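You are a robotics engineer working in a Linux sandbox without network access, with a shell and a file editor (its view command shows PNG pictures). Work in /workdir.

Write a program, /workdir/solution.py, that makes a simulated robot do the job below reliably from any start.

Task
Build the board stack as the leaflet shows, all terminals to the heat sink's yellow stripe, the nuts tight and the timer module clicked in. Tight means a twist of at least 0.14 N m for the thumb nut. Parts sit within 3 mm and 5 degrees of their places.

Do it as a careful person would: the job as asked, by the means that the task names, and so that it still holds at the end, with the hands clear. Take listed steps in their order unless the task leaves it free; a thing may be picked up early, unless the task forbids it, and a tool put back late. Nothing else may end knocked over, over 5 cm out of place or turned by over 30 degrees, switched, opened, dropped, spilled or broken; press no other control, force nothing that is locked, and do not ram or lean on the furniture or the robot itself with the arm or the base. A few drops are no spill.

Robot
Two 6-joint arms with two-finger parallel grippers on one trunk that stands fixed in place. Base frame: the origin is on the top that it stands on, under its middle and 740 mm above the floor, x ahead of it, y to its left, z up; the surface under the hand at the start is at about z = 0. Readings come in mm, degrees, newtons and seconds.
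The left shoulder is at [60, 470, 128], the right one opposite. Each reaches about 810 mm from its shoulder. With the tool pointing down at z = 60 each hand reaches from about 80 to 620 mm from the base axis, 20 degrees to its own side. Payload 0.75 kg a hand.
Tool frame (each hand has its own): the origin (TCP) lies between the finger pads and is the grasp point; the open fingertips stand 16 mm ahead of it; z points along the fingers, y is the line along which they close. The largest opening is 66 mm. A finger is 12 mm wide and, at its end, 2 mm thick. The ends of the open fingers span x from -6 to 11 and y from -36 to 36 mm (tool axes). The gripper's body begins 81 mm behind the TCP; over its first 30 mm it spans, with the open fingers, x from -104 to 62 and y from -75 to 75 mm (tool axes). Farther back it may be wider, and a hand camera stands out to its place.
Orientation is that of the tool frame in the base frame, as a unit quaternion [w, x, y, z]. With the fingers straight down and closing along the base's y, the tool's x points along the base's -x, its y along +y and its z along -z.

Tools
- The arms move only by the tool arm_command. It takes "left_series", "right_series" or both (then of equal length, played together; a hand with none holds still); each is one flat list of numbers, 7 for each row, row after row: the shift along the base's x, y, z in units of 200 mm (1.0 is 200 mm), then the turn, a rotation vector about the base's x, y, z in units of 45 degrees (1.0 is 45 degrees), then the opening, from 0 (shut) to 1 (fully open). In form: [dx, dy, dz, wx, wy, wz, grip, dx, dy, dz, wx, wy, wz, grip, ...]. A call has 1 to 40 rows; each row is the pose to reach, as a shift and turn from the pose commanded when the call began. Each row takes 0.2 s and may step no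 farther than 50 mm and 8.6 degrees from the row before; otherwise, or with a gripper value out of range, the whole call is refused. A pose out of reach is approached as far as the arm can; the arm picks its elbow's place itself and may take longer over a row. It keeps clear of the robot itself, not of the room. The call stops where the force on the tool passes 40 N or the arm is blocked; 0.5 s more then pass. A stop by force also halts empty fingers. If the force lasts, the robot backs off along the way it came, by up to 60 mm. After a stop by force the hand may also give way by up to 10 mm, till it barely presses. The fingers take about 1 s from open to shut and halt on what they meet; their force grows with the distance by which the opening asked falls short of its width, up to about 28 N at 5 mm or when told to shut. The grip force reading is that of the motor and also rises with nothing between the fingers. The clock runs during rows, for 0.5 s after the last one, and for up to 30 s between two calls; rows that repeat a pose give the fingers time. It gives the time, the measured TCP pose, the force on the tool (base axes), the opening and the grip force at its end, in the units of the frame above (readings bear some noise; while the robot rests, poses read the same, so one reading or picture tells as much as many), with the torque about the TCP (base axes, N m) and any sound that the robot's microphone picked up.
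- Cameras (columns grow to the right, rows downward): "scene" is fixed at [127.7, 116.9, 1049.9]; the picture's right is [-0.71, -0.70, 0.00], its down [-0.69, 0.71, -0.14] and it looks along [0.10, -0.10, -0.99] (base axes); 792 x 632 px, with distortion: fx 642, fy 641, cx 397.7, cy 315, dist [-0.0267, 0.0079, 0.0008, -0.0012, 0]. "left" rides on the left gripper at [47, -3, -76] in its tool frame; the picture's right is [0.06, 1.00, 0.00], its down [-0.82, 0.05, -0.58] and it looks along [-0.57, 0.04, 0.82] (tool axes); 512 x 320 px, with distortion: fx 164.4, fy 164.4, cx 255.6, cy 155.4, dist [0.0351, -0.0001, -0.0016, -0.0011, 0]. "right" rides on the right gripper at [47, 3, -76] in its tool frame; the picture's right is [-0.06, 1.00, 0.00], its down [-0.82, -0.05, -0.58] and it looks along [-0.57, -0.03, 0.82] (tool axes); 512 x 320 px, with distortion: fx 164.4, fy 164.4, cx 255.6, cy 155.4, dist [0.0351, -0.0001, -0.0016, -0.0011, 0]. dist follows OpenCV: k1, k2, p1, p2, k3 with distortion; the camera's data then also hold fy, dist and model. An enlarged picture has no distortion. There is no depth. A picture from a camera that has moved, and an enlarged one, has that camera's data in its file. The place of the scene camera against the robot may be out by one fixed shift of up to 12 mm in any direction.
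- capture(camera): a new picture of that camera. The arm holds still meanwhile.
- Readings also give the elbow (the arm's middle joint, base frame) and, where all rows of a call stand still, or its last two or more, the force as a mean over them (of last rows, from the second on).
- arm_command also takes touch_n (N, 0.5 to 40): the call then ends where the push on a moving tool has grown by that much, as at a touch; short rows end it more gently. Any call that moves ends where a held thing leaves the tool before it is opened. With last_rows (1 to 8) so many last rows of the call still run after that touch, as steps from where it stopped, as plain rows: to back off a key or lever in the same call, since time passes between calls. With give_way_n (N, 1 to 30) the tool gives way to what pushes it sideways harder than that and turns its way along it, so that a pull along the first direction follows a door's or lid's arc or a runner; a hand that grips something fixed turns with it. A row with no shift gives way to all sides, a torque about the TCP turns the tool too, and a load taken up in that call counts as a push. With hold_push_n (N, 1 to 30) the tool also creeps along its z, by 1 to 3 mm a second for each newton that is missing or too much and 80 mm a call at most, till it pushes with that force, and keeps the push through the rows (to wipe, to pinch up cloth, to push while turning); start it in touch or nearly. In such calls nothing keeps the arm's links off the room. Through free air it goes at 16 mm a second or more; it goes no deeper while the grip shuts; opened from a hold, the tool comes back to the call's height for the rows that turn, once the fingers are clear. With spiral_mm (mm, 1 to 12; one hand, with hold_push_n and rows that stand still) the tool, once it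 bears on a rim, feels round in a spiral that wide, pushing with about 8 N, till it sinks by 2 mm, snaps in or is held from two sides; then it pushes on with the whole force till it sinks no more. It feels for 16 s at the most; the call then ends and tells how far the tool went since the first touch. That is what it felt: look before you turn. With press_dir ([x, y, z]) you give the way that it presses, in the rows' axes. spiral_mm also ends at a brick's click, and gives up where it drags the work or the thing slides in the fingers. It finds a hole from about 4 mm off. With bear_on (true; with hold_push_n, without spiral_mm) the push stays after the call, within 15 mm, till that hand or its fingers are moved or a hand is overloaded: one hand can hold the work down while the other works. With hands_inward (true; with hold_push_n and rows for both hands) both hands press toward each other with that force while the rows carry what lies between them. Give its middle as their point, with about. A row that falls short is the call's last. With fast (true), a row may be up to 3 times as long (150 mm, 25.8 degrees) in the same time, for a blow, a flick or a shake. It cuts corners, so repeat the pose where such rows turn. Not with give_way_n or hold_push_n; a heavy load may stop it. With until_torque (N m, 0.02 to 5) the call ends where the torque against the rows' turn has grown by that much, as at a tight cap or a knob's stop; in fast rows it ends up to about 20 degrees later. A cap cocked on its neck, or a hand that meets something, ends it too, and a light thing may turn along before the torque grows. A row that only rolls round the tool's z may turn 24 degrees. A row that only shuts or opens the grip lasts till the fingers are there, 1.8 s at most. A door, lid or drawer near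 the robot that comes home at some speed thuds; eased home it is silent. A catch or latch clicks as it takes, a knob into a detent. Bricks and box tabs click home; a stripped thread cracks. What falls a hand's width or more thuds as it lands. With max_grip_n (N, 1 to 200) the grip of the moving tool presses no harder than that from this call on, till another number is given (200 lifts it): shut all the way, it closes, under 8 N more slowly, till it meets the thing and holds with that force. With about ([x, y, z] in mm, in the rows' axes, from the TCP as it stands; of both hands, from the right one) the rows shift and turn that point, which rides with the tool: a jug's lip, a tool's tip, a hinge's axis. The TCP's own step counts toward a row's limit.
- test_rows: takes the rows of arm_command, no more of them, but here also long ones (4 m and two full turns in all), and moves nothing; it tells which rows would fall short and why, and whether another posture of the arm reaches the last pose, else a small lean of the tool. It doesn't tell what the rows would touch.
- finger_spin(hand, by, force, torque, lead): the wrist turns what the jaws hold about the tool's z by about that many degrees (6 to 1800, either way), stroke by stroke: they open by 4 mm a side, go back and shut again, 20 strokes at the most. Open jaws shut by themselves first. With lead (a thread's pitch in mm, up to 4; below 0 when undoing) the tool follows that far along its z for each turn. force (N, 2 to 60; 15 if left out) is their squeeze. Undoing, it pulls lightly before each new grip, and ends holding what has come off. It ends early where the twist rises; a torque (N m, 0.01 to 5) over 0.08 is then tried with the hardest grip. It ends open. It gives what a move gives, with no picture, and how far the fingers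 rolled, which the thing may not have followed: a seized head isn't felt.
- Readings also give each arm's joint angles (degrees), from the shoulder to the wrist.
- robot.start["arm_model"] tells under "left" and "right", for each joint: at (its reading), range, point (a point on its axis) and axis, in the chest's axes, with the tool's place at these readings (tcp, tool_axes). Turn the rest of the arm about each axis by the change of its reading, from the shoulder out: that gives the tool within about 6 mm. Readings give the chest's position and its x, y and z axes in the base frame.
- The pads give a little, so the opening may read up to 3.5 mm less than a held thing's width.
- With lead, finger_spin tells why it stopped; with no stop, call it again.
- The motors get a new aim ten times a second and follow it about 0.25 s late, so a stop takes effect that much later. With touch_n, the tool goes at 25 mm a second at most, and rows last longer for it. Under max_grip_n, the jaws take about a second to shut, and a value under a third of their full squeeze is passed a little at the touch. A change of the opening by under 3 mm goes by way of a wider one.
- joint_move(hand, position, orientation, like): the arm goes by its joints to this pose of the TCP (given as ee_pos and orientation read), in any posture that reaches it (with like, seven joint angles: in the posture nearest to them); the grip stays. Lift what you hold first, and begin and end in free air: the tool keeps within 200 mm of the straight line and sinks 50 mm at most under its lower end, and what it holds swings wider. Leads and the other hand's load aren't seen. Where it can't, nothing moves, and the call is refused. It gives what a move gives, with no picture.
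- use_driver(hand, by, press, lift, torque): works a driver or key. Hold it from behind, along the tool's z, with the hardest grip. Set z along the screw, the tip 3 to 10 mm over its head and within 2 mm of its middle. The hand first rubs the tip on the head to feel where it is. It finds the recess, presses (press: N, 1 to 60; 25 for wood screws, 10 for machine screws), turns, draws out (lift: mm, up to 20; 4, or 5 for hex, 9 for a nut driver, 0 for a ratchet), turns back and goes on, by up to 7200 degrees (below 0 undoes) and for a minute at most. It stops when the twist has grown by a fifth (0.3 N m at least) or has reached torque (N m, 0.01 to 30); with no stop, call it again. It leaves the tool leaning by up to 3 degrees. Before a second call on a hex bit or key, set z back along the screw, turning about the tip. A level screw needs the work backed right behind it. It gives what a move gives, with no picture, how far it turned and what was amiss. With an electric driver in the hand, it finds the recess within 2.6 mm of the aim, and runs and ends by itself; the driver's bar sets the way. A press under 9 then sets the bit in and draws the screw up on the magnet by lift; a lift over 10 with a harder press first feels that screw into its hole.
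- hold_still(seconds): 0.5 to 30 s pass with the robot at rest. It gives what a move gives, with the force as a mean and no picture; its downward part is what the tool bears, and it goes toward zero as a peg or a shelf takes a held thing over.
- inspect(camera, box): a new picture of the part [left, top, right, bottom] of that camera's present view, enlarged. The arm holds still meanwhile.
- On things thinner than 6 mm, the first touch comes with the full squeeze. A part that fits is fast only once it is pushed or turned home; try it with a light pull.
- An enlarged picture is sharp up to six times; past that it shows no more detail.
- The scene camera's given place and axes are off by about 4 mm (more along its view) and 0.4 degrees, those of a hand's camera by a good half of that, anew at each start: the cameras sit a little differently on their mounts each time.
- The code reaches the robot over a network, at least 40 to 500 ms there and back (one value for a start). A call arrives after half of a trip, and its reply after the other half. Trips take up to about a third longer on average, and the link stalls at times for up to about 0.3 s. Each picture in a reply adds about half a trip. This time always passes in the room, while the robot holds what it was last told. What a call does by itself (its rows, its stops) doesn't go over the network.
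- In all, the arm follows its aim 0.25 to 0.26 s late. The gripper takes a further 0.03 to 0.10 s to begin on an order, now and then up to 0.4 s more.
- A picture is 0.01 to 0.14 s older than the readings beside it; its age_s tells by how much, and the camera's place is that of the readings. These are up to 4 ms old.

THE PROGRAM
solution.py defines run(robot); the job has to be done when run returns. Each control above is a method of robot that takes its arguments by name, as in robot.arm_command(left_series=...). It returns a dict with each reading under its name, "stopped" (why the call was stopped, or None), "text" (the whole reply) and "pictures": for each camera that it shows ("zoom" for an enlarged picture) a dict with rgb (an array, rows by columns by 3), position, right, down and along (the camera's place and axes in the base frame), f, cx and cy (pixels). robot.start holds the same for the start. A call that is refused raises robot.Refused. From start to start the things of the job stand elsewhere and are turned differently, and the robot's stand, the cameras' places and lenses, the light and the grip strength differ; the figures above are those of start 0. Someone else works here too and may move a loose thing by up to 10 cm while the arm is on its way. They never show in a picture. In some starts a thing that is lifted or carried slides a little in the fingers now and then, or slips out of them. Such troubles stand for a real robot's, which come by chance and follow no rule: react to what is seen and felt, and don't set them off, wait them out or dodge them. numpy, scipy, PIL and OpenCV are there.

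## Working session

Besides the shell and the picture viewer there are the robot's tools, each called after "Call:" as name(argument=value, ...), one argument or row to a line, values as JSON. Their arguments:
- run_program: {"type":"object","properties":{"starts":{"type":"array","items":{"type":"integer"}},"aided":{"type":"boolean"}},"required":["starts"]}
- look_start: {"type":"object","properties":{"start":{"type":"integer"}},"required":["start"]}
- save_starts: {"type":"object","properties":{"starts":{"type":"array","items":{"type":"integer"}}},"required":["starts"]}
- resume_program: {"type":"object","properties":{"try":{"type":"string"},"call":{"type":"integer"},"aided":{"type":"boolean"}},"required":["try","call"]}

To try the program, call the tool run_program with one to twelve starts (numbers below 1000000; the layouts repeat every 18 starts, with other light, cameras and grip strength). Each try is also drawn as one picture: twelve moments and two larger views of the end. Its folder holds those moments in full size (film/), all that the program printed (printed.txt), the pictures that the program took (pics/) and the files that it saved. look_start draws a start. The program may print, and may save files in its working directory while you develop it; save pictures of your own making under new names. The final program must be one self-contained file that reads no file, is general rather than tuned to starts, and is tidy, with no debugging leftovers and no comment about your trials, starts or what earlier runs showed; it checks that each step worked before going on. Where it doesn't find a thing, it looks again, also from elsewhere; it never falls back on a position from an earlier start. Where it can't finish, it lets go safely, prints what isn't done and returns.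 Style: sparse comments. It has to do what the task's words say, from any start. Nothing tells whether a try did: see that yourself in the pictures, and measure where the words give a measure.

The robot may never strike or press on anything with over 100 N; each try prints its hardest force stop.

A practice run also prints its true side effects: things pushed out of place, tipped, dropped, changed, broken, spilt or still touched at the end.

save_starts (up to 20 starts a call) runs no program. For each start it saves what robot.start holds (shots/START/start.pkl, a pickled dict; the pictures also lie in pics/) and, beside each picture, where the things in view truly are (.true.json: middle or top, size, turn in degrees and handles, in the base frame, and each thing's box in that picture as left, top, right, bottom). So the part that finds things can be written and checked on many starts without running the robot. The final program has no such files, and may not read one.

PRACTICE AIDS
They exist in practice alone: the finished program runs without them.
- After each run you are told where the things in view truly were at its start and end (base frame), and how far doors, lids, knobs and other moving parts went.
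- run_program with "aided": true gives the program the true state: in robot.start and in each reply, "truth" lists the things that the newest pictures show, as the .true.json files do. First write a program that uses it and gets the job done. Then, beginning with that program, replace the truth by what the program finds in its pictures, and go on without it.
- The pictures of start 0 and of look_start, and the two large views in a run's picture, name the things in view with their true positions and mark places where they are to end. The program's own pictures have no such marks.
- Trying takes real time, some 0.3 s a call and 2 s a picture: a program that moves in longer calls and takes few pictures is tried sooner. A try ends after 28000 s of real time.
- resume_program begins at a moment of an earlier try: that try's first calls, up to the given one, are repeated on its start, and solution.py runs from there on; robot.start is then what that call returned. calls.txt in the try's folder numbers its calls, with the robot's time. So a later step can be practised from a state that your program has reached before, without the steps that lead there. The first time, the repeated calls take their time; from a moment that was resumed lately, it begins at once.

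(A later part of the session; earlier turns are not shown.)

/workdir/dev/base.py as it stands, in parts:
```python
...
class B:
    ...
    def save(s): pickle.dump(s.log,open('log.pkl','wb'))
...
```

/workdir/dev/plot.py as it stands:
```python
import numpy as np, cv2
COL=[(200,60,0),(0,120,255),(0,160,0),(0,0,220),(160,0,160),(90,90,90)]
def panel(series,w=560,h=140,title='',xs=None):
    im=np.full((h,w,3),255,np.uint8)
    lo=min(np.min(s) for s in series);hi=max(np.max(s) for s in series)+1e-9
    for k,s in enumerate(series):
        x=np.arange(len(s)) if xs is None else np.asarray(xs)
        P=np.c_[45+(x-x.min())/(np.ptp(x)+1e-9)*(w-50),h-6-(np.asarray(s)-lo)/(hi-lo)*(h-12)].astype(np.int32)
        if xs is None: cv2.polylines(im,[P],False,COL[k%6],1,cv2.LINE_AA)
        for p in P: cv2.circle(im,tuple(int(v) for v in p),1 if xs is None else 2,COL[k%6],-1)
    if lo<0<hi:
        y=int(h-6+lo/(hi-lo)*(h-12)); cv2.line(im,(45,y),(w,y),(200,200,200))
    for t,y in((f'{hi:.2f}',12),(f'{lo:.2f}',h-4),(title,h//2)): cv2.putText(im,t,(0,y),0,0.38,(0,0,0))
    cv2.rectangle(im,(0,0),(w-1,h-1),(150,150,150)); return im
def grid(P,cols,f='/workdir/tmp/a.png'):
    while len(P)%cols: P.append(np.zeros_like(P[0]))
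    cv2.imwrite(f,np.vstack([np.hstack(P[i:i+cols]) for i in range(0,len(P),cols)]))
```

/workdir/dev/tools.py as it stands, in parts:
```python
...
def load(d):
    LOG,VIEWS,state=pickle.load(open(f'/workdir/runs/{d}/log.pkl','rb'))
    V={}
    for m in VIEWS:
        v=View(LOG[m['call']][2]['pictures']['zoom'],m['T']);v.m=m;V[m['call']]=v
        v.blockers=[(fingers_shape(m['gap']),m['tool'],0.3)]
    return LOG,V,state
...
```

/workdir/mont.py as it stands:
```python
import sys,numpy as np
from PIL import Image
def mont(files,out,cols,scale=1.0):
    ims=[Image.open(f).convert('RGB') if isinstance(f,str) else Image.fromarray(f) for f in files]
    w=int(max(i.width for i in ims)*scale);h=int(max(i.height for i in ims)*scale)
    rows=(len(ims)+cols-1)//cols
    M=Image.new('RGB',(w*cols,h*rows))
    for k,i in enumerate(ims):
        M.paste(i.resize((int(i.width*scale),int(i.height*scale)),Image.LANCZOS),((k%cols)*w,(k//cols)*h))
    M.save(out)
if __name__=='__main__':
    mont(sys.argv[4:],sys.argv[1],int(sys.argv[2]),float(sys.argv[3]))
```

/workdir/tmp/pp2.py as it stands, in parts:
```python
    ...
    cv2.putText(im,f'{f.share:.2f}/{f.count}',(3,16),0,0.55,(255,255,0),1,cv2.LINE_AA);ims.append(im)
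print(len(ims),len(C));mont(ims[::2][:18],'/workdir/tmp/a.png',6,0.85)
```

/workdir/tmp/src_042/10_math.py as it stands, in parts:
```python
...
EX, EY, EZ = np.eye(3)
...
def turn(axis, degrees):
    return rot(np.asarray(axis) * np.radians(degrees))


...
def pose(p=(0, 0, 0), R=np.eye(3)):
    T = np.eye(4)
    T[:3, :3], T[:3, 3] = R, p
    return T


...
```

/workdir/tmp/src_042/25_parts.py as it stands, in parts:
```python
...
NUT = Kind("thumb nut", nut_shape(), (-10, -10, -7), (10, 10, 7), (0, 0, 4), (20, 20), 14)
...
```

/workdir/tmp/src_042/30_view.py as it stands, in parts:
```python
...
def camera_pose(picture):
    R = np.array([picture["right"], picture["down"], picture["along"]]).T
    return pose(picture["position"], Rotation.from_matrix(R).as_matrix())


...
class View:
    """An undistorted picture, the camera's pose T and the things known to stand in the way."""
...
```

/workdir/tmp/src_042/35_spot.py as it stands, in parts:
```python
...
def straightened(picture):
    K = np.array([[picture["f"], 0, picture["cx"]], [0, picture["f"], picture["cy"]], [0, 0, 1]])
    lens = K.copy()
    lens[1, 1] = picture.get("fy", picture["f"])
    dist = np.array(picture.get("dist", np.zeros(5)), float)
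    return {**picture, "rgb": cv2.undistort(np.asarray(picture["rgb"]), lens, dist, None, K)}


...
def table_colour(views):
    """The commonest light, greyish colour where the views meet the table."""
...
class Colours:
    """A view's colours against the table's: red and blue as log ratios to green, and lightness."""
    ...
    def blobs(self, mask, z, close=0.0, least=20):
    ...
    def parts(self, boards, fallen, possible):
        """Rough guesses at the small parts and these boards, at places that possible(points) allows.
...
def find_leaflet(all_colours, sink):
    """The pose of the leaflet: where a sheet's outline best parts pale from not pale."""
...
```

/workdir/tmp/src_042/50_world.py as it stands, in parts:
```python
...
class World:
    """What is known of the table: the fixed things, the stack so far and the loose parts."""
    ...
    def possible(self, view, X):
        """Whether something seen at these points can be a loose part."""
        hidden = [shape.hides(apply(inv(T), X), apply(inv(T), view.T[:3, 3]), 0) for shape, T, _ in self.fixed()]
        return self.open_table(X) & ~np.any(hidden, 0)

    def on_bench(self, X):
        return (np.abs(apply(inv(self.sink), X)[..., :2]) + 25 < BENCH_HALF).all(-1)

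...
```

```bash
cd /workdir && cat src/35_spot.py; ls runs/042_start136 runs/042_start136/pics | tail -30; cat dev/tools.py
```

```text
# ---------------------------------------------------------------- finding things

def straightened(picture):
    K = np.array([[picture["f"], 0, picture["cx"]], [0, picture["f"], picture["cy"]], [0, 0, 1]])
    lens = K.copy()
    lens[1, 1] = picture.get("fy", picture["f"])
    dist = np.array(picture.get("dist", np.zeros(5)), float)
    return {**picture, "rgb": cv2.undistort(np.asarray(picture["rgb"]), lens, dist, None, K)}


def grid_points(xs, ys, z=0.0):
    return np.stack(np.meshgrid(xs, ys, [z]), -1).reshape(-1, 3).astype(float)


CELL, PATCH = 4, 170
TABLE = grid_points(np.arange(-140, 660, CELL), np.arange(-600, 600, CELL))


@functools.cache
def board_patches(kind, step):
    """Points on a board's bare ends, terminals and fittings by the name of their colour, and points round it."""
    def span(middle, half):
        return np.linspace(middle - half, middle + half, int(2 * half / step) + 1)

    def points(z, *patches):
        return np.vstack([grid_points(span(x, w), span(y, h), z) for x, y, w, h in patches])

    patches = {kind: points(0, (-59, 0, 9, 24), (59, 0, 9, 24)), "terminals": points(11, (0, -20, 42, 5))}
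    for name in {"coil", "relay"} & set(kind.fittings):
        patches[name] = points(15, *[(x, 12, 9, 9) for x, f in zip(FITTINGS_X, kind.fittings) if f == name])
    return patches, points(0, (-82, 0, 6, 25), (82, 0, 6, 25), (0, 42, 60, 4), (0, -44, 60, 4))


@functools.cache
def board_pattern(kind, yaw):
    """Kernels that weigh a plan view for each of the board's colours."""
    def kernel(X):
        x, y, _ = turn(EZ, yaw) @ X.T
        return (np.histogram2d(y, x, [np.arange(-25.5, 26) * CELL] * 2)[0] / len(X)).astype(np.float32)

    patches, rim = board_patches(kind, 1)
    return [(name, kernel(X) - kernel(rim)) for name, X in patches.items()]


def table_colour(views):
    """The commonest light, greyish colour where the views meet the table."""
    X = grid_points(np.arange(40, 420, 6), np.arange(-420, 420, 6))
    rgb = np.vstack([v.rgb[tuple(v.project(X[v.shows(X)]).astype(int).T[::-1])] for v in views]) + 1.0
    hue = np.log(rgb[:, ::2] / rgb[:, 1:2])
    keep = (rgb[:, 1] > 0.6 * np.percentile(rgb[:, 1], 90)) & (np.abs(hue) < 0.35).all(1)
    rgb, hue = rgb[keep], hue[keep]
    centre = np.median(hue[hue[:, 0] <= np.percentile(hue[:, 0], 60)], 0)
    for _ in range(4):
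        near = norm(hue - centre, axis=1) < 0.05
        centre = hue[near].mean(0)
    return np.median(rgb[near], 0)


class Blob:
    """A patch of a mask: its middle at a given height, and its size (mm) across the view."""

    def __init__(self, view, pixels, z):
        self.pixels = pixels
        self.p = view.at_height(pixels.mean(0), z)
        ray = self.p - view.T[:3, 3]
        flat = (view.rays(pixels) * norm(ray) @ swing(EZ, unit(ray) + 1e-6))[:, :2]
        self.area = len(pixels) / view.scale(self.p) ** 2 * (unit(ray) @ view.T[:3, 2])
        self.width, self.length = np.sort(cv2.minAreaRect(flat.astype(np.float32))[1]) + 1 / view.scale(self.p)
        centre, (u, v), yaw = cv2.minAreaRect(view.at_height(pixels, z)[:, :2].astype(np.float32))
        self.footprint = pose([*centre, z], turn(EZ, yaw + 90 * (u < v)))
        self.span = max(u, v), min(u, v)
        self.whole = (pixels.min(0) > 0).all() and (pixels.max(0) < view.size - 1).all()


class Colours:
    """A view's colours against the table's: red and blue as log ratios to green, and lightness."""

    def __init__(self, view, table):
        self.view = view
        level = np.log((cv2.GaussianBlur(view.rgb.astype(np.float32), (0, 0), 0.6) / table + 0.04) / 1.04)
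        level = level.astype(np.float32)
        self.red, self.blue = level[..., 0] - level[..., 1], level[..., 2] - level[..., 1]
        self.light = level.max(2)
        self.grain = float(np.clip(view.scale(view.at_height(view.size / 2, 0)), 0.4, 12))
        red, blue, light = self.red, self.blue, self.light
        self.bare = (np.abs(red) < 0.05) & (np.abs(blue) < 0.1) & (light > -0.5)
        self.dark = (light < -0.55) & (np.hypot(red, blue) < 0.22)
        self.yellow = (blue < -0.55) & (red > 0.05) & (red < 0.42) & (light > -0.25)
        self.gleam = light - self.background(light)
        warm = red - self.background(red) > 0.035
        self.pale = warm & (red < 0.17) & (np.abs(blue + 0.04) < 0.12) & (self.gleam > -0.15)
        green = (red < -0.12) & (blue < -0.12) & (light > -1.2)
        self.masks = {TAN: (red > 0.11) & (red < 0.36) & (blue < -0.1) & (blue > -0.55) & (light > -0.6),
                      GREEN: green,
                      BLUE: (blue > 0.2) & (red < 0) & (light > -0.5),
                      "terminals": green,
                      "coil": (red > 0.16) & (light < -0.1),
                      "relay": (red > 0.03) & (red < 0.2) & (blue < -0.05) & (light > -0.3),
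                      SPACER: self.pale,
                      NUT: (blue < -0.36) & (red > 0.1) & (red < 0.45) & (light > -0.95),
                      TIMER: (red > 0.47) & (light > -0.45)}

    def matches(self, kind, T):
        """Whether the top of a part at T shows in its own colour."""
        X = board_patches(kind, 7)[0][kind] if kind.is_board else kind.hull * (0.75, 0.75, 0) + kind.top * EZ
        seen = self.share(self.masks[kind], apply(T, X))
        return np.nansum(seen) > 0.2 * np.isfinite(seen).sum()

    def matches_back(self, kind, T):
        """Whether the back of a board at T shows in its own colour all over."""
        seen = self.share(self.masks[kind], apply(T, grid_points(range(-66, 67, 12), range(-25, 26, 10), -PCB)))
        return np.nansum(seen) > 0.8 * np.isfinite(seen).sum()

    def right_way_round(self, T):
        """Whether what stands out on the near side of a board at T is green just if it is the terminals."""
        _, y, z = apply(inv(T), self.view.T[:3, 3])
        X = apply(T, grid_points((-36, -32, -28, 28, 32, 36), [np.copysign(23, y)], 10))
        return -z > 1.3 * (abs(y) - 23) or np.nansum(np.abs(self.share(self.masks["terminals"], X) - (y < 0))) < 4

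    def bare_under(self, part):
        """Whether bare table shows where most of the part should be."""
        X = apply(part.T, part.kind.hull * (0.8, 0.6, 0))
        return np.nansum(self.share(self.bare, X)) > 0.5 * len(X)

    def background(self, channel):
        size = (int(70 * self.grain) | 1,) * 2
        weight = self.bare.astype(np.float32)
        return cv2.blur(channel * weight, size) / (cv2.blur(weight, size) + 0.01)

    def share(self, mask, X):
        """Which of the points show the mask; nan where they are out of sight."""
        seen = self.view.shows(X)
        out = np.full(len(X), np.nan)
        out[seen] = mask[tuple(np.round(self.view.project(X[seen])).astype(int).T[::-1])]
        return out

    def blobs(self, mask, z, close=0.0, least=20):
        mask = mask.astype(np.uint8)
        for operation, mm in ((cv2.MORPH_OPEN, 0.8), (cv2.MORPH_CLOSE, close)):
            k = int(mm * self.grain) | 1
            mask = cv2.morphologyEx(mask, operation, cv2.getStructuringElement(cv2.MORPH_ELLIPSE, (k, k)))
        count, labels, stats, _ = cv2.connectedComponentsWithStats(mask)
        return [Blob(self.view, np.argwhere(labels == i)[:, ::-1], z) for i in range(1, count)
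                if stats[i, cv2.CC_STAT_AREA] > max(6, 0.3 * least * self.grain ** 2)]

    def on_colour(self, blob):
        """Whether the blob is ringed by strong colour, as print on a thing is."""
        ways = np.array([turn(EZ, a)[:2, 0] for a in range(0, 360, 15)])
        ring = blob.pixels[(blob.pixels @ ways.T).argmax(0)] + ways * (1 + self.view.scale(blob.p))
        return (pick_pixels(np.hypot(self.red, self.blue), ring[None]) > 0.2).mean() > 0.5

    def stripes(self):
        yellowish = self.yellow | (self.blue < -0.3) & (self.red > 0.05) & (self.light > -0.1)
        return [b.footprint for b in self.blobs(yellowish, SINK_TOP, 7) if 60 < b.span[0] < 125 and b.span[1] < 20]

    def backs(self, kind, z):
        """The blobs, taken at this height, that may be the back or the edge of such a board."""
        return [b for b in self.blobs(self.masks[kind], z, 8, 500) if 115 < b.length < 180 and b.width < 72]

    def back_poses(self, kind):
        """The poses that put a board's back between the four longest sides of a patch of its colour."""
        back = np.array([(70, 29, -PCB), (70, -29, -PCB), (-70, -29, -PCB), (-70, 29, -PCB)])
        mask = cv2.medianBlur(self.masks[kind].astype(np.uint8), int(4 * self.grain) | 1)
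        for contour in cv2.findContours(mask, cv2.RETR_EXTERNAL, cv2.CHAIN_APPROX_NONE)[0]:
            rays = self.view.rays(cv2.approxPolyDP(contour, 2 * self.grain, True)[:, 0]) @ self.view.T[:3, :3]
            sides = np.cross(rays, np.roll(rays, 1, 0))
            sides = sides[np.sort(np.argsort(norm(sides, axis=1))[-4:])]
            corners = np.cross(sides, np.roll(sides, 1, 0))
            if cv2.contourArea(contour) < 1500 * self.grain ** 2 or np.count_nonzero(corners[:, 2]) < 4:
                continue
            for k in range(4):
                with contextlib.suppress(cv2.error):
                    found, r, p = cv2.solvePnP(np.roll(back, k, 0), corners[:, :2] / corners[:, 2:], np.eye(3), None,
                                               flags=cv2.SOLVEPNP_SQPNP)
                    if found:
                        yield self.view.T @ pose(p.ravel(), rot(r.ravel()))

    def boards(self, kinds, possible):
        """Where each board's pattern of colours fits best, with how well it does."""
        seen = TABLE[self.view.shows(TABLE + 10 * EZ)]
        if not len(seen):
            return []
        xs, ys = (np.arange(a - 20, b + 21, CELL) for a, b in zip(seen.min(0)[:2], seen.max(0)[:2]))
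        X = grid_points(xs, ys)
        layers = {name: np.nan_to_num(self.share(self.masks[name], X + z * EZ)).reshape(len(ys), -1).astype(np.float32)
                  for name, z in ((TAN, 8), (GREEN, 8), (BLUE, 10), ("terminals", 16), ("coil", 19), ("relay", 21))}
        allowed, found = possible(X + 10 * EZ), []
        for kind in kinds:
            if min(layers[kind].sum(), layers["terminals"].sum()) < 12:
                continue
            scores = []
            for yaw in range(0, 360, 10):
                ends, terminals, *fittings = (np.maximum(cv2.filter2D(layers[name], -1, kernel, borderType=0), 0)
                                              for name, kernel in board_pattern(kind, yaw))
                scores.append(((ends + 0.02) * terminals * np.mean(fittings, 0)).ravel() ** (1 / 3) * allowed)
            yaw, at = np.unravel_index(np.argmax(scores), np.shape(scores))
            found.append((scores[yaw][at], Part(kind, pose(X[at] + 9 * EZ, turn(EZ, 10 * yaw)))))
        return sorted(found, key=lambda f: -f[0])

    def board_poses(self, kind, guess):
        """Poses near the guess, however turned, that best match the board's colours, by a random search."""
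        patches, rim = board_patches(kind, 7)
        blur = 2 * self.view.scale(guess)
        layers = {name: cv2.GaussianBlur(self.masks[name].astype(np.float32), (0, 0), blur) for name in patches}
        spread, chance = np.r_[15, 15, 25, np.radians([30, 30, 30])], np.random.default_rng(0)
        for yaw in range(0, 360, 60):
            best = np.zeros((1, 6))
            for scale in 0.68 ** np.arange(8):
                x = best[chance.integers(len(best), size=700)] + scale * spread * chance.normal(size=(700, 6))
                p = guess + x[:, :3] @ self.view.T[:3, :3].T
                R = Rotation.from_rotvec(x[:, 3:]).as_matrix() @ turn(EZ, yaw)
                outside, *inside = (self.view.project(X @ R.transpose(0, 2, 1) + p[:, None])
                                    for X in (rim, *patches.values()))
                score = sum(pick_pixels(layer, uv).mean(1) - pick_pixels(layer, outside).mean(1) / 2
                            for layer, uv in zip(layers.values(), inside))
                best = x[np.argsort(-score)[:20]]
            yield score.max(), [pose(p[i], R[i]) for i in np.argsort(-score)[:8]]

    def newcomers(self, before, kind):
        """Where something that may be of this kind has turned up since the view before."""
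        change = norm([self.red - before.red, self.blue - before.blue, self.light - before.light], axis=0)
        mask = (change > 0.1) & (~(self.bare | self.dark) if kind.is_board else self.masks[kind])
        blobs = self.blobs(cv2.medianBlur(mask.astype(np.uint8), 3), 0, kind.radius / 4)
        return [b.p for b in blobs if 0.15 < b.area / kind.radius ** 2 < 4 and b.length < 3 * kind.radius]

    def parts(self, boards, fallen, possible):
        """Rough guesses at the small parts and these boards, at places that possible(points) allows.
        A board that has fallen may lie any way up."""
        found, covered = [], np.zeros(self.red.shape, np.uint8)
        guesses = [part for score, part in self.boards(boards, possible) if score > 0.3]
        if fallen in boards:
            guesses += [Part(fallen, b.footprint) for b in self.backs(fallen, 15) if possible(b.p[None])[0]]
        for part in guesses:
            if all(norm(part.p - other.p) > 55 for other in found):
                found.append(part)
                hull = self.view.project(apply(part.T, part.kind.hull * (1.05, 1.1, 1)))
                cv2.fillConvexPoly(covered, cv2.convexHull(hull.astype(np.int32)), 1)
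        sizes = (TIMER, (260, 1150), 48, 15), (NUT, (130, 520), 31, 11), (SPACER, (45, 430), 36, 7)
        for kind, area, length, width in sizes:
            for b in self.blobs(self.masks[kind], kind.foot + 2, 5 if kind is SPACER else 1.5, area[0]):
                u, v = b.pixels.T
                if not (area[0] < b.area < area[1] and b.length < length and b.width > width and b.whole):
                    continue
                if covered[v, u].mean() > 0.6 or not possible(b.p[None])[0]:
                    continue
                if kind is SPACER and (np.percentile(self.gleam[v, u], 90) < 0.1 or self.on_colour(b)):
                    continue
                found.append(Part(kind, pose(b.p)))
                cv2.fillConvexPoly(covered, cv2.convexHull(b.pixels.astype(np.int32)), 1)
        return found


def fit_sink(view, guess, doubt):
    """The best fit of the heat sink within about doubt mm of the guess."""
    spread, fits = np.repeat((doubt, doubt / 6), 3), []
    for up, x, y, z in sorted(itertools.product((0, -1, 1), repeat=4), key=norm)[:int(1.6 * doubt)]:
        start = nudged(guess, np.array([0, 0, up / 4, x / 700, y / 700, z / 600]) * doubt)
        fit = Fit([view], SINK, guess, spread, 1 + doubt / 10, view.slide(SINK, start, 1.3 * doubt))
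        fits.append(Fit([view], SINK, guess, 5 * spread, 1 + doubt / 30, fit.T))
        if fits[-1].share > 0.8:
            break
    return max(fits, key=lambda f: f.share)


def find_sink(colours):
    """The heat sink's pose, by the best fit to a yellow stripe in view, or None."""
    guesses = [stripe @ pose(R=turn(EZ, flip)) @ pose((0, 33.3, -SINK_TOP))
               for stripe in colours.stripes() for flip in (0, 180)]
    fit = max((fit_sink(colours.view, guess, 15) for guess in guesses), key=lambda f: f.count, default=None)
    if fit and fit.share > 0.55:
        return pose(colours.view.at_height(colours.view.project(fit.T[:3, 3]), 0), turn(EZ, heading(fit.T[:3, 0])))
    return None


def find_leaflet(all_colours, sink):
    """The pose of the leaflet: where a sheet's outline best parts pale from not pale."""
    lean = turn(EY, LEAFLET_LEAN)
    along, up = np.linspace(-200, 200, 21), np.linspace(10, 110, 6)
    inside = np.array([(0, y, 9) for y in along] + [(0, s * 202, z) for z in up for s in (-1, 1)]) @ lean.T
    outside = inside + np.array([(-14, 0, -8)] * len(along) + [(0, s * 20, 0) for _ in up for s in (-1, 1)])
    sheets = [c.pale & (c.light > 0.05) for c in all_colours]

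    def best(middle, reach, step, yaws):
        feet = middle + grid_points(*[np.arange(-reach, reach + 1, step)] * 2)
        scores = np.zeros((len(yaws), len(feet)))
        for (i, yaw), (c, sheet) in itertools.product(enumerate(yaws), zip(all_colours, sheets)):
            a, b = (c.share(sheet, (feet[:, None] + X @ turn(EZ, yaw).T).reshape(-1, 3)) for X in (inside, outside))
            scores[i] += np.nan_to_num(a - b).reshape(len(feet), -1).sum(1)
        i, k = np.nonzero(scores >= scores.max() - 1)
        return feet[k].mean(0), yaws[i].mean()

    foot, yaw = best(sink[:3, 3] + 200 * EX, 130, 13, np.arange(-15, 16, 5))
    foot, yaw = best(foot, 12, 4, yaw + np.arange(-4, 5, 2))
    return pose(foot, turn(EZ, yaw) @ lean)


def resting_poses(colours, kind, guess):
    """Groups of ways that a part may lie at a rough guess, the likely ones first."""
    def turned(R, z, yaws, at=guess):
        p = colours.view.at_height(colours.view.project(at[:3, 3]), floor + z)
        return [pose(p, turn(EZ, yaw) @ R) for yaw in yaws]

    floor = guess[2, 3] - kind.foot - 2
    floor *= floor > 12 + 12 * kind.is_board
    if kind.is_board:
        if guess[2, 2] < 0.7:
            yield [guess, guess @ pose(R=turn(EZ, 180))]
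        tilts = [(EZ, 0, 2), (EZ, 0, 16)] + [(a, s * d, 11) for a, d in ((EX, 17), (EY, 8), (EX + EY, 8), (EX - EY, 8))
                                             for s in (-1, 1)]
        for yaw in heading(guess[:3, 0]) + np.array([0, 7, -7]):
            yield [T for axis, tilt, z in tilts for T in turned(turn(axis, tilt), z, [yaw])]
        rolls = [(0, 5), (25, 16), (-25, 16), (180, 16)]
        rolls += [(s * roll, z) for roll in (55, 80, 104, 135) for s in (-1, 1) for z in (28, 48)]
        backs = [b.footprint @ pose(R=turn(EZ, flip)) for b in colours.backs(kind, floor + 20) for flip in (0, 180)]
        yield [*colours.back_poses(kind),
               *(turned(turn(EX, roll), z, [heading(T[:3, 0])], T)[0] for T in backs for roll, z in rolls)]
        for _, poses in sorted(colours.board_poses(kind, guess[:3, 3]), key=lambda found: -found[0]):
            yield poses
    elif kind is SPACER:
        yield turned(np.eye(3), 12, [0]) + turned(np.eye(3), 18, [0])
        yield [T for z in (6, 12) for T in turned(turn(EY, 90), z, range(0, 180, 12))]
        yield [T for tilt in (30, 60) for T in turned(turn(EY, tilt), 13, range(0, 360, 24))]
    elif kind is NUT:
        yield turned(np.eye(3), 9, [0]) + turned(turn(EY, 180), 9, [0])
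        for tilts in ((50, 90), (25, 120, 150)):
            yield [T for tilt in tilts for T in turned(turn(EY, tilt), 10, range(0, 360, 24))]
    else:
        sides = ((EX, 90, 10.5), (EX, -90, 10.5), (EY, 90, 13), (EY, -90, 13), (EX, 180, 14))
        yield turned(np.eye(3), 14, range(0, 360, 20))
        yield [T for axis, tilt, z in sides for T in turned(turn(axis, tilt), z, range(0, 360, 30))]
        for tilt in (25, 55, 120):
            yield [T for axis in (EX, -EX, EY, -EY) for T in turned(turn(axis, tilt), 17, range(0, 360, 30))]


def mark_shows(colours, T):
    """Whether the timer's yellow mark is where this pose puts it."""
    X = np.array([(x, -9, 14.2) for x in (-3, 0, 3)] + [(x, -11, z) for x in (-2, 2) for z in (-2, 4, 10)])
    eye = apply(inv(T), colours.view.T[:3, 3])
    X = X[(unit(eye - X) * ([EZ] * 3 + [-EY] * 6)).sum(1) > 0.25]
    seen = colours.share((colours.blue < -0.5) & (colours.red < 0.45), apply(T, X)) if len(X) else np.zeros(0)
    if np.isfinite(seen).any():
        return np.nanmean(seen) > 0.6
    return np.nansum(colours.share(colours.yellow, apply(T, TIMER.hull * 0.8))) < 2


def plausible(colours, kind, fit):
    lowest = apply(fit.T, kind.hull)[:, 2].min()
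    if fit.count < (80 if kind.is_board else 26) or lowest < (-3 if kind is SPACER else -9):
        return False
    if kind.is_board:
        plate = apply(fit.T, kind.hull * (1, 1, 0))
        if any((shape.depth(apply(inv(T), plate)) < -4).mean() > 0.1 for shape, T, _ in colours.view.blockers):
            return False
        side = unit(apply(inv(fit.T), colours.view.T[:3, 3]))[2]
        matches = colours.matches if side > -0.2 else colours.matches_back
        return side > 0.3 or matches(kind, fit.T) and colours.right_way_round(fit.T)
    return kind is not TIMER or mark_shows(colours, fit.T)


def fit_part(colours, kind, guess):
    """The best fit of a resting part near a rough guess, or None."""
    view, best = colours.view, None
    spread, reaches = ((15, 15, 10, 12, 12, 10), [5]) if kind.is_board else ((8, 8, 4, 1, 1, 20), [2, 0.6])
    for poses in resting_poses(colours, kind, guess):
        for T in poses:
            start = view.slide(kind.shape, T, 22 if kind.is_board and T[2, 2] < 0.7 else 9)
            for reach in reaches:
                fit = Fit([view], kind.shape, T, spread, reach, start)
                if fit.share > 0.4:
                    fit = Fit([view], kind.shape, T, spread, reach / 2, fit.T)
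                if 0.35 < fit.share < 0.76 and not kind.is_board:
                    leaning = Fit([view], kind.shape, T, (8, 8, 4, 10, 10, 20), reach, fit.T)
                    fit = leaning if leaning.score > 1.6 * fit.score and leaning.share > 0.68 else fit
                if (not best or fit.score > best.score) and plausible(colours, kind, fit):
                    best = fit
        if best and best.share > 0.75:
            break
    return best if best and best.share > 0.55 else None


def centred(view, shape, p, reach):
    """The point p, moved by up to reach mm onto an upright shape if that shows."""
    fit = Fit([view], shape, pose(p), (reach, reach, 0.1, 0.1, 0.1, 0.1), 0.5, view.slide(shape, pose(p), reach))
    return fit.T[:3, 3] if fit.share > 0.68 and fit.count > 30 or fit.share > 0.8 and fit.count > 16 else p


def refit(view, kind, T, doubt, tilt=2.0):
    """The fit of a part that should be at T, within doubt mm and tilt degrees."""
    fits = [Fit([view], kind.shape, T, [doubt] * 3 + [tilt, tilt, 4], reach, start)
            for start in (T, view.slide(kind.shape, T, 1.5 * doubt)) for reach in (0.7, 2)]
    return max(fits, key=lambda f: f.share)


def right_way_up(view, kind, fit):
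    """Seen along its axis, a nut fits either way up; more edges match if its collar is on the near side."""
    facing = unit(apply(inv(fit.T), view.T[:3, 3]))[2]
    if kind is not NUT or abs(facing) < 0.7:
        return fit
    other = refit(view, NUT, fit.T @ pose(5.3 * EZ, turn(EX, 180)), 2, 3)
    head, collar = (fit, other) if facing > 0 else (other, fit)
    return collar if collar.count > head.count + 9 else head

612_zoom.json
612_zoom.png
614_zoom.json
614_zoom.png
616_zoom.json
616_zoom.png
618_zoom.json
618_zoom.png
620_zoom.json
620_zoom.png
622_zoom.json
622_zoom.png
624_zoom.json
624_zoom.png
626_zoom.json
626_zoom.png
628_zoom.json
628_zoom.png
630_zoom.json
630_zoom.png
633_zoom.json
633_zoom.png
635_zoom.json
635_zoom.png
637_zoom.json
637_zoom.png
639_zoom.json
639_zoom.png
641_zoom.json
641_zoom.png
import sys,glob,pickle,os
sys.path[:0]=['/workdir','/workdir/dev']
for _f in sorted(glob.glob('/workdir/src/[0-8]*.py')): exec(compile(open(_f).read(),_f,'exec'))
from mont import mont
from plot import panel,grid
np.set_printoptions(precision=2,suppress=True,linewidth=200)
def draw(view,items,up=1,text=''):
    im=cv2.resize(view.rgb,None,fx=up,fy=up,interpolation=cv2.INTER_CUBIC)
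    for shape,T in items:
        _,X,uv,n,t=view.outline(shape,T)
        if not len(X): continue
        m,s=view.find_edges(uv,n,t,2.5)
        for p,mm,ss in zip(uv,m,s):
            cv2.circle(im,tuple(int(v) for v in np.round(((p+.5)*up-.5)*16)),16,(0,255,0) if ss>0.035 and abs(mm)<1 else (255,0,0),-1,cv2.LINE_AA,4)
    cv2.putText(im,text,(3,16),0,0.55,(255,255,0),1,cv2.LINE_AA)
    return im
def bundle(views,Ts,build,par,free,iters=5,reach=(6,4,3,2.5,2.5)):
    """fit shape dims and one pose per view (or per group of views)"""
    par=dict(par);Ts=list(Ts)
    for it in range(iters):
        sh=build(par); shd=[build({**par,k:par[k]+0.01}) for k in free]
        n=len(free); A=np.eye(n)*0.01;b=np.zeros(n);back=[];res=[]
        for v,T in zip(views,Ts):
            idx,X,uv,nr,t=v.outline(sh,T); w0=reach[min(it,len(reach)-1)]
            m,s=v.find_edges(uv,nr,t,w0); P=apply(inv(v.T),X)
            g=np.c_[nr,-(nr*P[:,:2]).sum(1)/P[:,2]]*v.f/P[:,2:]@v.T[:3,:3].T
            J=np.c_[g,np.cross(X-T[:3,3],g)]; eye=apply(inv(T),v.T[:3,3])
            D=np.array([((apply(T,d.samples(eye)[idx,:3])-X)*g).sum(1)/0.01 for d in shd]).T
            w=s/(s+.08)/(1+(m/(0.45*w0))**2)**2
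            H=np.linalg.inv(J.T@(w[:,None]*J)+1e-3*np.eye(6)); C=J.T@(w[:,None]*D); e=J.T@(w*m)
            A+=D.T@(w[:,None]*D)-C.T@H@C; b+=D.T@(w*m)-C.T@H@e; back.append((H,C,e)); res.append(m[s>0.035])
        d=np.linalg.solve(A,b)
        for k,x in zip(free,d): par[k]+=x
        Ts=[nudged(T,H@(e-C@d)) for T,(H,C,e) in zip(Ts,back)]
    sd=np.sqrt(np.diag(np.linalg.inv(A)))
    print('median px',round(np.median(np.abs(np.concatenate(res))),3),', '.join(f'{k}={par[k]:.2f}({s:.2f})' for k,s in zip(free,sd)))
    return par,Ts
def load(d):
    LOG,VIEWS,state=pickle.load(open(f'/workdir/runs/{d}/log.pkl','rb'))
    V={}
    for m in VIEWS:
        v=View(LOG[m['call']][2]['pictures']['zoom'],m['T']);v.m=m;V[m['call']]=v
        v.blockers=[(fingers_shape(m['gap']),m['tool'],0.3)]
    return LOG,V,state
def bundlez(views,Ts,zs,build,par,free,iters=6,reach=(4,3,2.5,2.5,2.5),zsd=0.5):
    par=dict(par);Ts=[pose(v.at_height(v.project(T[:3,3]),z),T[:3,:3]) for v,T,z in zip(views,Ts,zs)]
    for it in range(iters):
        sh=build(par); shd=[build({**par,k:par[k]+0.01}) for k in free]
        n=len(free); A=np.eye(n)*0.01;b=np.zeros(n);back=[];res=[]
        for v,T,z in zip(views,Ts,zs):
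            idx,X,uv,nr,t=v.outline(sh,T); w0=reach[min(it,len(reach)-1)]
            m,s=v.find_edges(uv,nr,t,w0); P=apply(inv(v.T),X)
            g=np.c_[nr,-(nr*P[:,:2]).sum(1)/P[:,2]]*v.f/P[:,2:]@v.T[:3,:3].T
            J=np.c_[g,np.cross(X-T[:3,3],g)]; eye=apply(inv(T),v.T[:3,3])
            D=np.array([((apply(T,d.samples(eye)[idx,:3])-X)*g).sum(1)/0.01 for d in shd]).T
            w=s/(s+.08)/(1+(m/(0.45*w0))**2)**2
            pr=np.diag([1e-3,1e-3,1/zsd**2,1/.005**2,1/.005**2,1e-1]);pull=np.r_[0,0,z-T[2,3],rotvec(swing(T[:3,2],EZ))]
            H=np.linalg.inv(J.T@(w[:,None]*J)+pr); C=J.T@(w[:,None]*D); e=J.T@(w*m)+pr@pull
            A+=D.T@(w[:,None]*D)-C.T@H@C; b+=D.T@(w*m)-C.T@H@e; back.append((H,C,e)); res.append(m[s>0.035])
        d=np.linalg.solve(A,b)
        for k,x in zip(free,d): par[k]+=x
        Ts=[nudged(T,H@(e-C@d)) for T,(H,C,e) in zip(Ts,back)]
    sd=np.sqrt(np.diag(np.linalg.inv(A)))
    print(len(views),'median px',round(np.median(np.abs(np.concatenate(res))),3),', '.join(f'{k}={par[k]:.2f}({s:.2f})' for k,s in zip(free,sd)))
    return par,Ts
KINDS = {k.name: k for k in (TAN, GREEN, BLUE, SPACER, NUT, TIMER)}
def cases(what,name='',pattern='*'):
    for f in sorted(glob.glob(f'/workdir/tmp/sets/{pattern}.pkl')):
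        for c in pickle.load(open(f,'rb')):
            if c['what']==what and name in c['name']:
                m=c['m'];c['view']=View({**c['pic'],'rgb':cv2.imdecode(c['pic']['rgb'],1)},m['T'],[(fingers_shape(m['gap']),m['tool'],0.3),(SINK,c['sink'],.5)])
                yield c
```

```bash
cd /workdir && ls runs/042_start136; ls runs/042_start136/pics | grep scene.png | tr '\n' ' '; sed -n '405,450p' runs/042_start136/calls.txt | cut -c1-150; cat runs/042_start136/pics/000_scene.json | head -c 900
cat > tmp/w1.py <<'E'
import sys,json
sys.path.insert(0,'/workdir/dev')
from tools import *
from PIL import Image
def pic(f):
    j=json.load(open(f.replace('.png','.json')));j['rgb']=np.asarray(Image.open(f).convert('RGB'));return j
fs=sorted(glob.glob('/workdir/runs/042_start136/pics/*scene.png'))
p=pic(fs[-1]);print({k:v for k,v in p.items() if k!='rgb'})
E
python3 tmp/w1.py
```

```text
calls.txt
film
film.png
pics
printed.txt
solution.py
000_scene.png 036_scene.png 037_scene.png 065_scene.png 094_scene.png 122_scene.png 148_scene.png 174_scene.png 198_scene.png 223_scene.png 248_scene.png 272_scene.png 296_scene.png 324_scene.png 411_scene.png 497_scene.png 498_scene.png 576_scene.png 405 646.4 s arm_command
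406 648.0 s arm_command
407 648.1 s inspect
408 649.6 s hold_still
409 653.4 s arm_command
410 653.5 s inspect
411 654.9 s hold_still
412 656.0 s arm_command
413 657.2 s arm_command
414 657.3 s inspect
415 659.9 s arm_command
416 660.7 s arm_command
417 661.8 s hold_still
418 661.9 s inspect
419 664.5 s arm_command
420 666.0 s arm_command
421 668.4 s arm_command
422 678.4 s arm_command
423 688.8 s arm_command
424 699.1 s arm_command
425 709.3 s arm_command
426 719.5 s arm_command
427 722.2 s arm_command
428 724.1 s arm_command
429 726.8 s arm_command
430 729.0 s arm_command
431 731.2 s arm_command
432 733.2 s arm_command
433 735.9 s arm_command
434 737.7 s arm_command
435 740.5 s arm_command
436 742.4 s arm_command
437 744.6 s arm_command
438 746.5 s arm_command
439 749.2 s arm_command
440 750.3 s arm_command
441 752.8 s arm_command
442 753.6 s arm_command
443 754.4 s arm_command
444 755.2 s arm_command
445 756.0 s arm_command
446 756.9 s arm_command
447 757.9 s arm_command
448 759.1 s arm_command
449 759.2 s inspect
450 761.9 s arm_command
{"position": [81.0, 914.5, 449.2], "right": [-0.9717, -0.2364, 0.0], "down": [-0.0939, 0.3861, -0.9176], "along": [0.2169, -0.8916, -0.3974], "f": 821.7, "cx": 397.7, "cy": 315.0, "fy": 820.4, "dist": [-0.0267, 0.0079, 0.0008, -0.0012, 0], "model": "radial", "age_s": 0.067}{'position': [81.0, 914.5, 449.2], 'right': [-0.9717, -0.2364, 0.0], 'down': [-0.0939, 0.3861, -0.9176], 'along': [0.2169, -0.8916, -0.3974], 'f': 821.7, 'cx': 397.7, 'cy': 315.0, 'fy': 820.4, 'dist': [-0.0267, 0.0079, 0.0008, -0.0012, 0], 'model': 'radial', 'age_s': 0.101}
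```

```bash
cd /workdir && cat > tmp/w1.py <<'E'
import sys,json
sys.path.insert(0,'/workdir/dev')
from tools import *
from PIL import Image
def pic(f):
    j=json.load(open(f.replace('.png','.json')));j['rgb']=np.asarray(Image.open(f).convert('RGB'));return j
d='/workdir/runs/042_start136/pics/'
fs=[f for f in sorted(glob.glob(d+'*.png')) if int(os.path.basename(f)[:3])>=497]
print(len(fs))
ims=[]
for f in fs:
    im=cv2.resize(pic(f)['rgb'],(180,140),interpolation=cv2.INTER_AREA).copy()
    cv2.putText(im,os.path.basename(f)[:3],(2,12),0,0.4,(255,255,0),1)
    ims.append(im)
while len(ims)%9: ims.append(ims[0]*0)
Image.fromarray(np.vstack([np.hstack(ims[i:i+9]) for i in range(0,len(ims),9)])).save('/workdir/tmp/a.png')
E
python3 tmp/w1.py
```

```text
66
```

View /workdir/tmp/a.png

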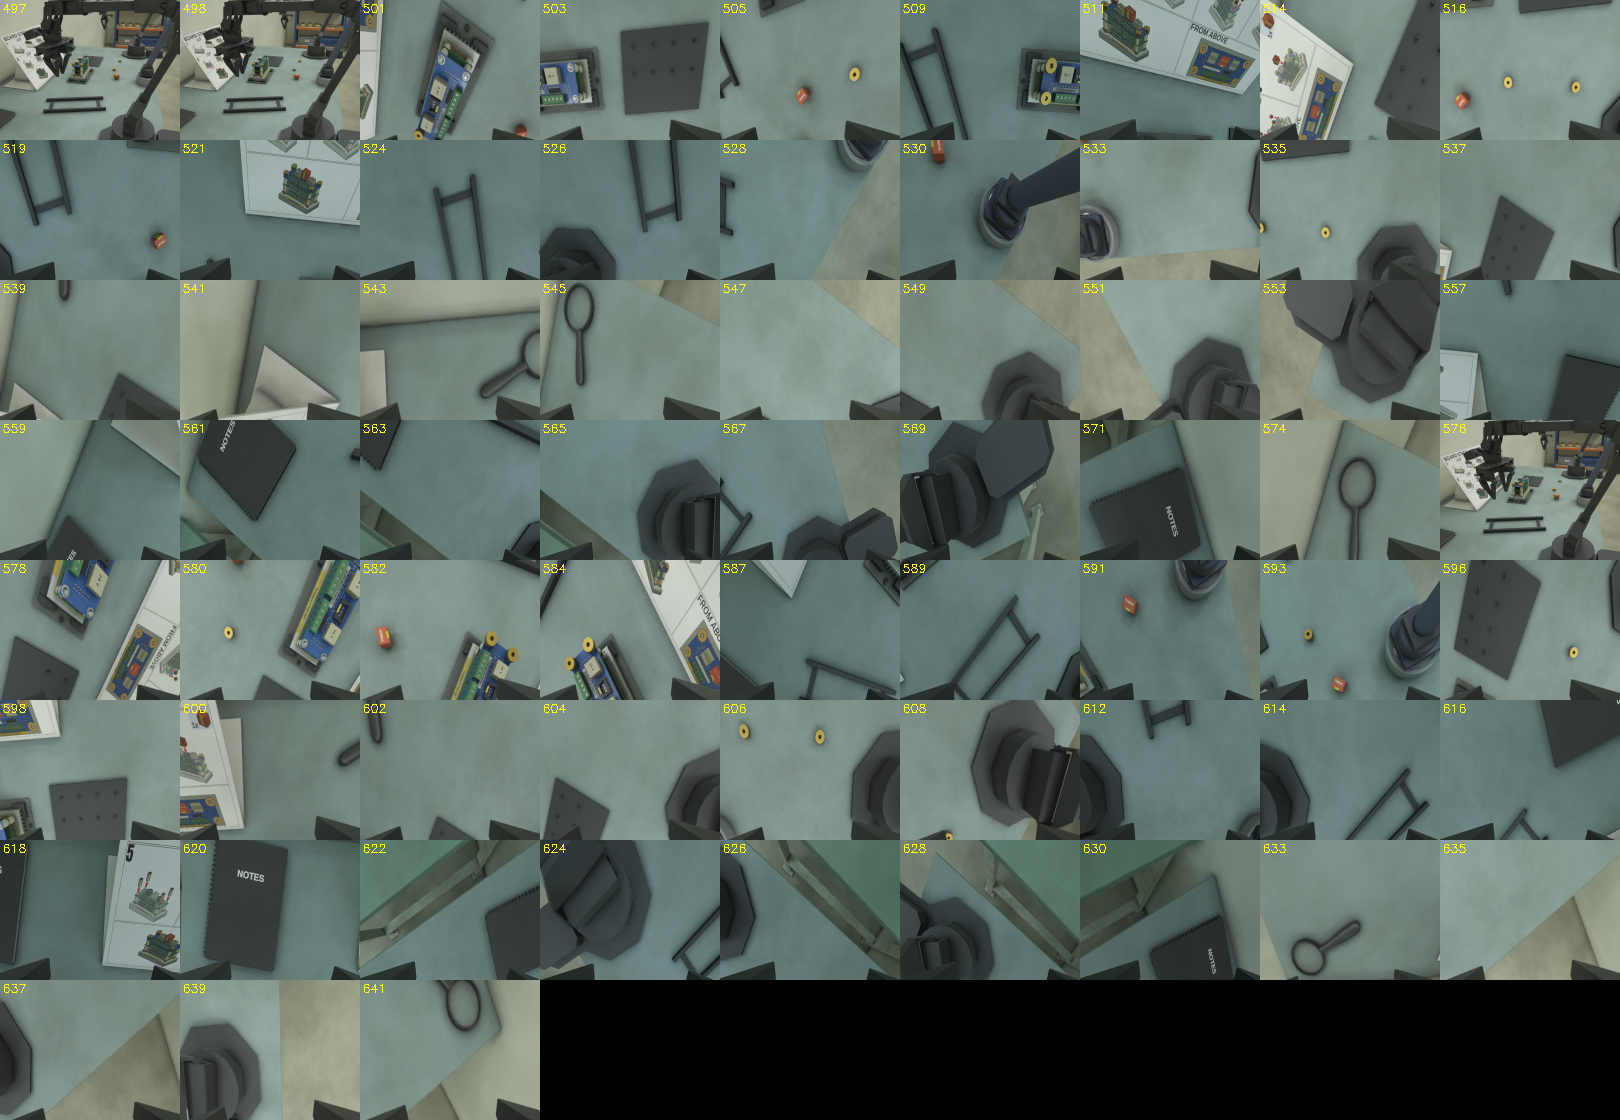

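View /workdir/runs/042_start136/pics/497_scene.png

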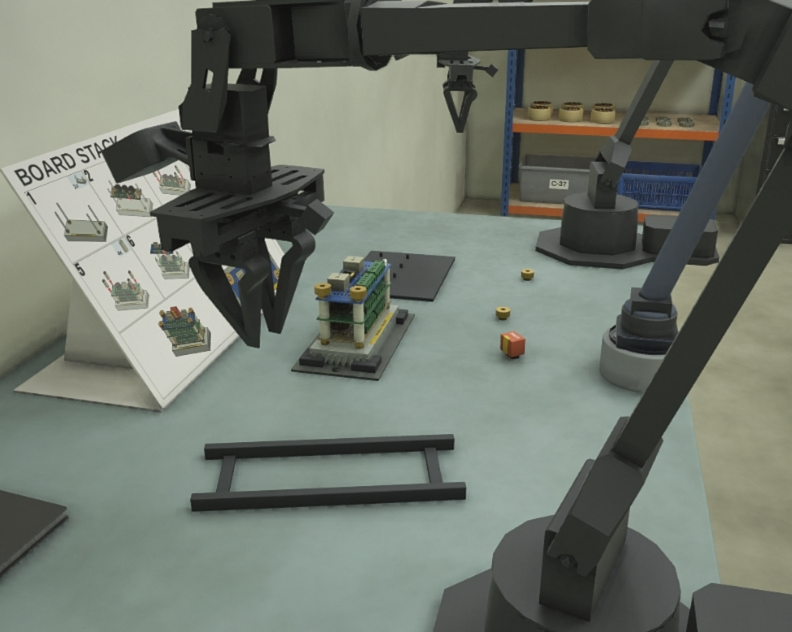

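```bash
cd /workdir && cat > tmp/w1.py <<'E'
import sys,json
sys.path.insert(0,'/workdir/dev')
from tools import *
from PIL import Image
def pic(f):
    j=json.load(open(f.replace('.png','.json')));j['rgb']=np.asarray(Image.open(f).convert('RGB'));return j
d='/workdir/runs/042_start136/pics/'
def col(n,table=None):
    p=straightened(pic(d+n+'.png'));v=View(p,camera_pose(p));t=table_colour([v]) if table is None else table
    return Colours(v,t),t
c0,t0=col('000_scene');cl,tl=col('000_left');cr,tr=col('000_right')
print(t0,tl,tr)
sink=pose((358,-10,0),turn(EZ,-90))
w=World(sink,[np.array([60,470,128.]),np.array([60,-470,128.])])
w.leaflet=find_leaflet([col('036_scene')[0],cl,cr],sink);print(w.leaflet)
for n,t in (('037_scene',None),('497_scene',None),('505_zoom',tr),('516_zoom',tr),('535_zoom',tr),('593_zoom',tl),('596_zoom',tr)):
    c,t=col(n,t)
    print(n,t,[(p.kind.name,p.p.round()) for p in c.parts([],None,lambda X:w.possible(c.view,X))])
    for b in c.blobs(c.masks[NUT],9,1.5,130):
        if w.on_bench(b.p): print('   ',b.p.round(),round(b.area),round(b.length,1),round(b.width,1),b.whole,w.possible(c.view,b.p[None]))
E
python3 tmp/w1.py; grep -n "def stands_shape" -A22 src/25_parts.py; grep -n "class Part" -A32 src/25_parts.py
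```

```text
[142. 158. 148.] [ 97. 120. 117.] [123. 141. 134.]
[[  0.85   0.     0.52 512.5 ]
 [  0.     1.     0.     9.5 ]
 [ -0.52   0.     0.85   0.  ]
 [  0.     0.     0.     1.  ]]
037_scene [146. 162. 152.] [('timer module', array([155.,  -2.,  16.])), ('thumb nut', array([ 480., -401.,    9.])), ('spacer', array([ 270., -383.,   14.])), ('spacer', array([ 474., -301.,   14.])), ('spacer', array([ 387., -257.,   14.])), ('spacer', array([ 111., -287.,   14.])), ('spacer', array([ 264., -244.,   14.])), ('spacer', array([ 167., -278.,   14.])), ('spacer', array([ 185., -121.,   14.])), ('spacer', array([ 118., -118.,   14.])), ('spacer', array([266., -57.,  14.])), ('spacer', array([377., 119.,  14.])), ('spacer', array([384., 174.,  14.])), ('spacer', array([328., 242.,  14.])), ('spacer', array([355., 329.,  14.])), ('spacer', array([429., 447.,  14.]))]
    [ 480. -401.    9.] 142 15.7 12.2 True [ True]
    [ 166. -268.    9.] 121 16.5 9.1 True [ True]
    [522. -89.   9.] 149 40.4 5.7 True [False]
    [ 346. -100.    9.] 52 9.7 6.9 True [False]
    [ 185. -109.    9.] 129 16.5 10.2 True [ True]
    [332. -27.   9.] 257 48.2 7.2 True [False]
    [442. -30.   9.] 39 11.4 5.7 True [ True]
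    [170. -19.   9.] 165 23.7 9.8 True [ True]
    [391.  29.   9.] 49 8.8 7.5 True [False]
    [346.  29.   9.] 53 9.9 6.2 True [False]
497_scene [145. 162. 152.] [('timer module', array([155.,  -2.,  16.])), ('thumb nut', array([ 185., -112.,    9.])), ('spacer', array([ 167., -279.,   14.])), ('spacer', array([ 440., -185.,   14.])), ('spacer', array([ 185., -121.,   14.]))]
    [ 166. -268.    9.] 121 16.5 9.1 True [ True]
    [ 449. -137.    9.] 314 24.6 17.4 True [False]
    [ 396. -137.    9.] 311 21.5 18.7 True [False]
    [ 185. -112.    9.] 157 15.7 15.1 True [ True]
    [333. -25.   9.] 222 47.4 6.9 True [False]
    [170. -19.   9.] 164 23.7 9.8 True [ True]
    [391.  30.   9.] 33 7.4 6.3 True [False]
    [346.  30.   9.] 43 8.7 6.2 True [False]
505_zoom [123. 141. 134.] [('timer module', array([139., -16.,  16.])), ('thumb nut', array([ 167., -131.,    9.]))]
    [ 167. -131.    9.] 283 19.8 19.4 True [ True]
    [144.  -2.   9.] 48 12.2 5.0 True [ True]
516_zoom [123. 141. 134.] [('timer module', array([130., -20.,  16.])), ('thumb nut', array([ 159., -134.,    9.])), ('thumb nut', array([ 145., -295.,    9.]))]
    [ 159. -134.    9.] 280 19.3 19.2 True [ True]
    [ 145. -295.    9.] 290 20.0 19.5 True [ True]
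    [134.  -5.   9.] 44 12.0 5.0 True [ True]
535_zoom [123. 141. 134.] [('thumb nut', array([ 138., -289.,    9.]))]
    [ 149. -133.    9.] 159 19.6 10.5 False [ True]
    [ 138. -289.    9.] 282 19.4 18.9 True [ True]
593_zoom [ 97. 120. 117.] [('timer module', array([150.,   9.,  16.])), ('thumb nut', array([ 180., -101.,    9.]))]
    [ 180. -101.    9.] 271 19.5 18.9 True [ True]
    [160.  12.   9.] 50 11.2 5.3 True [ True]
596_zoom [123. 141. 134.] [('thumb nut', array([ 143., -287.,    9.]))]
    [ 143. -287.    9.] 296 20.0 19.5 True [ True]
151:def stands_shape(shoulders):
152-    """The trunk, which leans back, and the arms' stands."""
153-    s = Shape()
154-    s.cylinder(0, 0, 0, 56, 54)
155-    s.cylinder(0, 0, 56, 100, 39)
156-    for z in range(100, 500, 40):
157-        s.cylinder(20 - 0.35 * z, 0, z, z + 40, 25 + z / 40)
158-    for x, y, _ in shoulders:
159-        s.cylinder(x, y, 0, 22, 100)
160-        s.cylinder(x, y, 22, 200, 66)
161-        s.box(x - 140, y, 0, 70, 130, 130)
162-    return s
163-
164-
165-def wall_shape():
166-    """The wall behind the bench, to whose middle the heat sink's nest is screwed."""
167-    s = Shape()
168-    s.box(0, BENCH_HALF[1] + 200, 0, 1000, 2000, 400)
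169-    return s
170-
171-
172-class Kind:
173-    """A sort of part: its box from low to high, the point where the pads take it, its widths
205:class Part:
206-    def __init__(self, kind, T):
207-        self.kind, self.T, self.home = kind, T, T
208-        self.fitted, self.tries, self.bad_holds = False, 0, []
209-        self.grip, self.width = kind.grip, min(kind.widths)
210-
211-    @property
212-    def p(self):
213-        return self.T[:3, 3]
214-
215-    def covers(self, other):
216-        """Whether the other part would lie inside this one."""
217-        return self.kind.shape.depth(apply(inv(self.T), [other.p]))[0] < 5
218-
219-    def hides(self, p, view):
220-        """Whether the part is on the view's line of sight through p."""
221-        eye, beyond = apply(inv(self.T), [view.T[:3, 3], view.at_height(view.project(p), -5)])
222-        return self.kind.shape.hides(beyond[None], eye, 3)[0]
223-
224-
```

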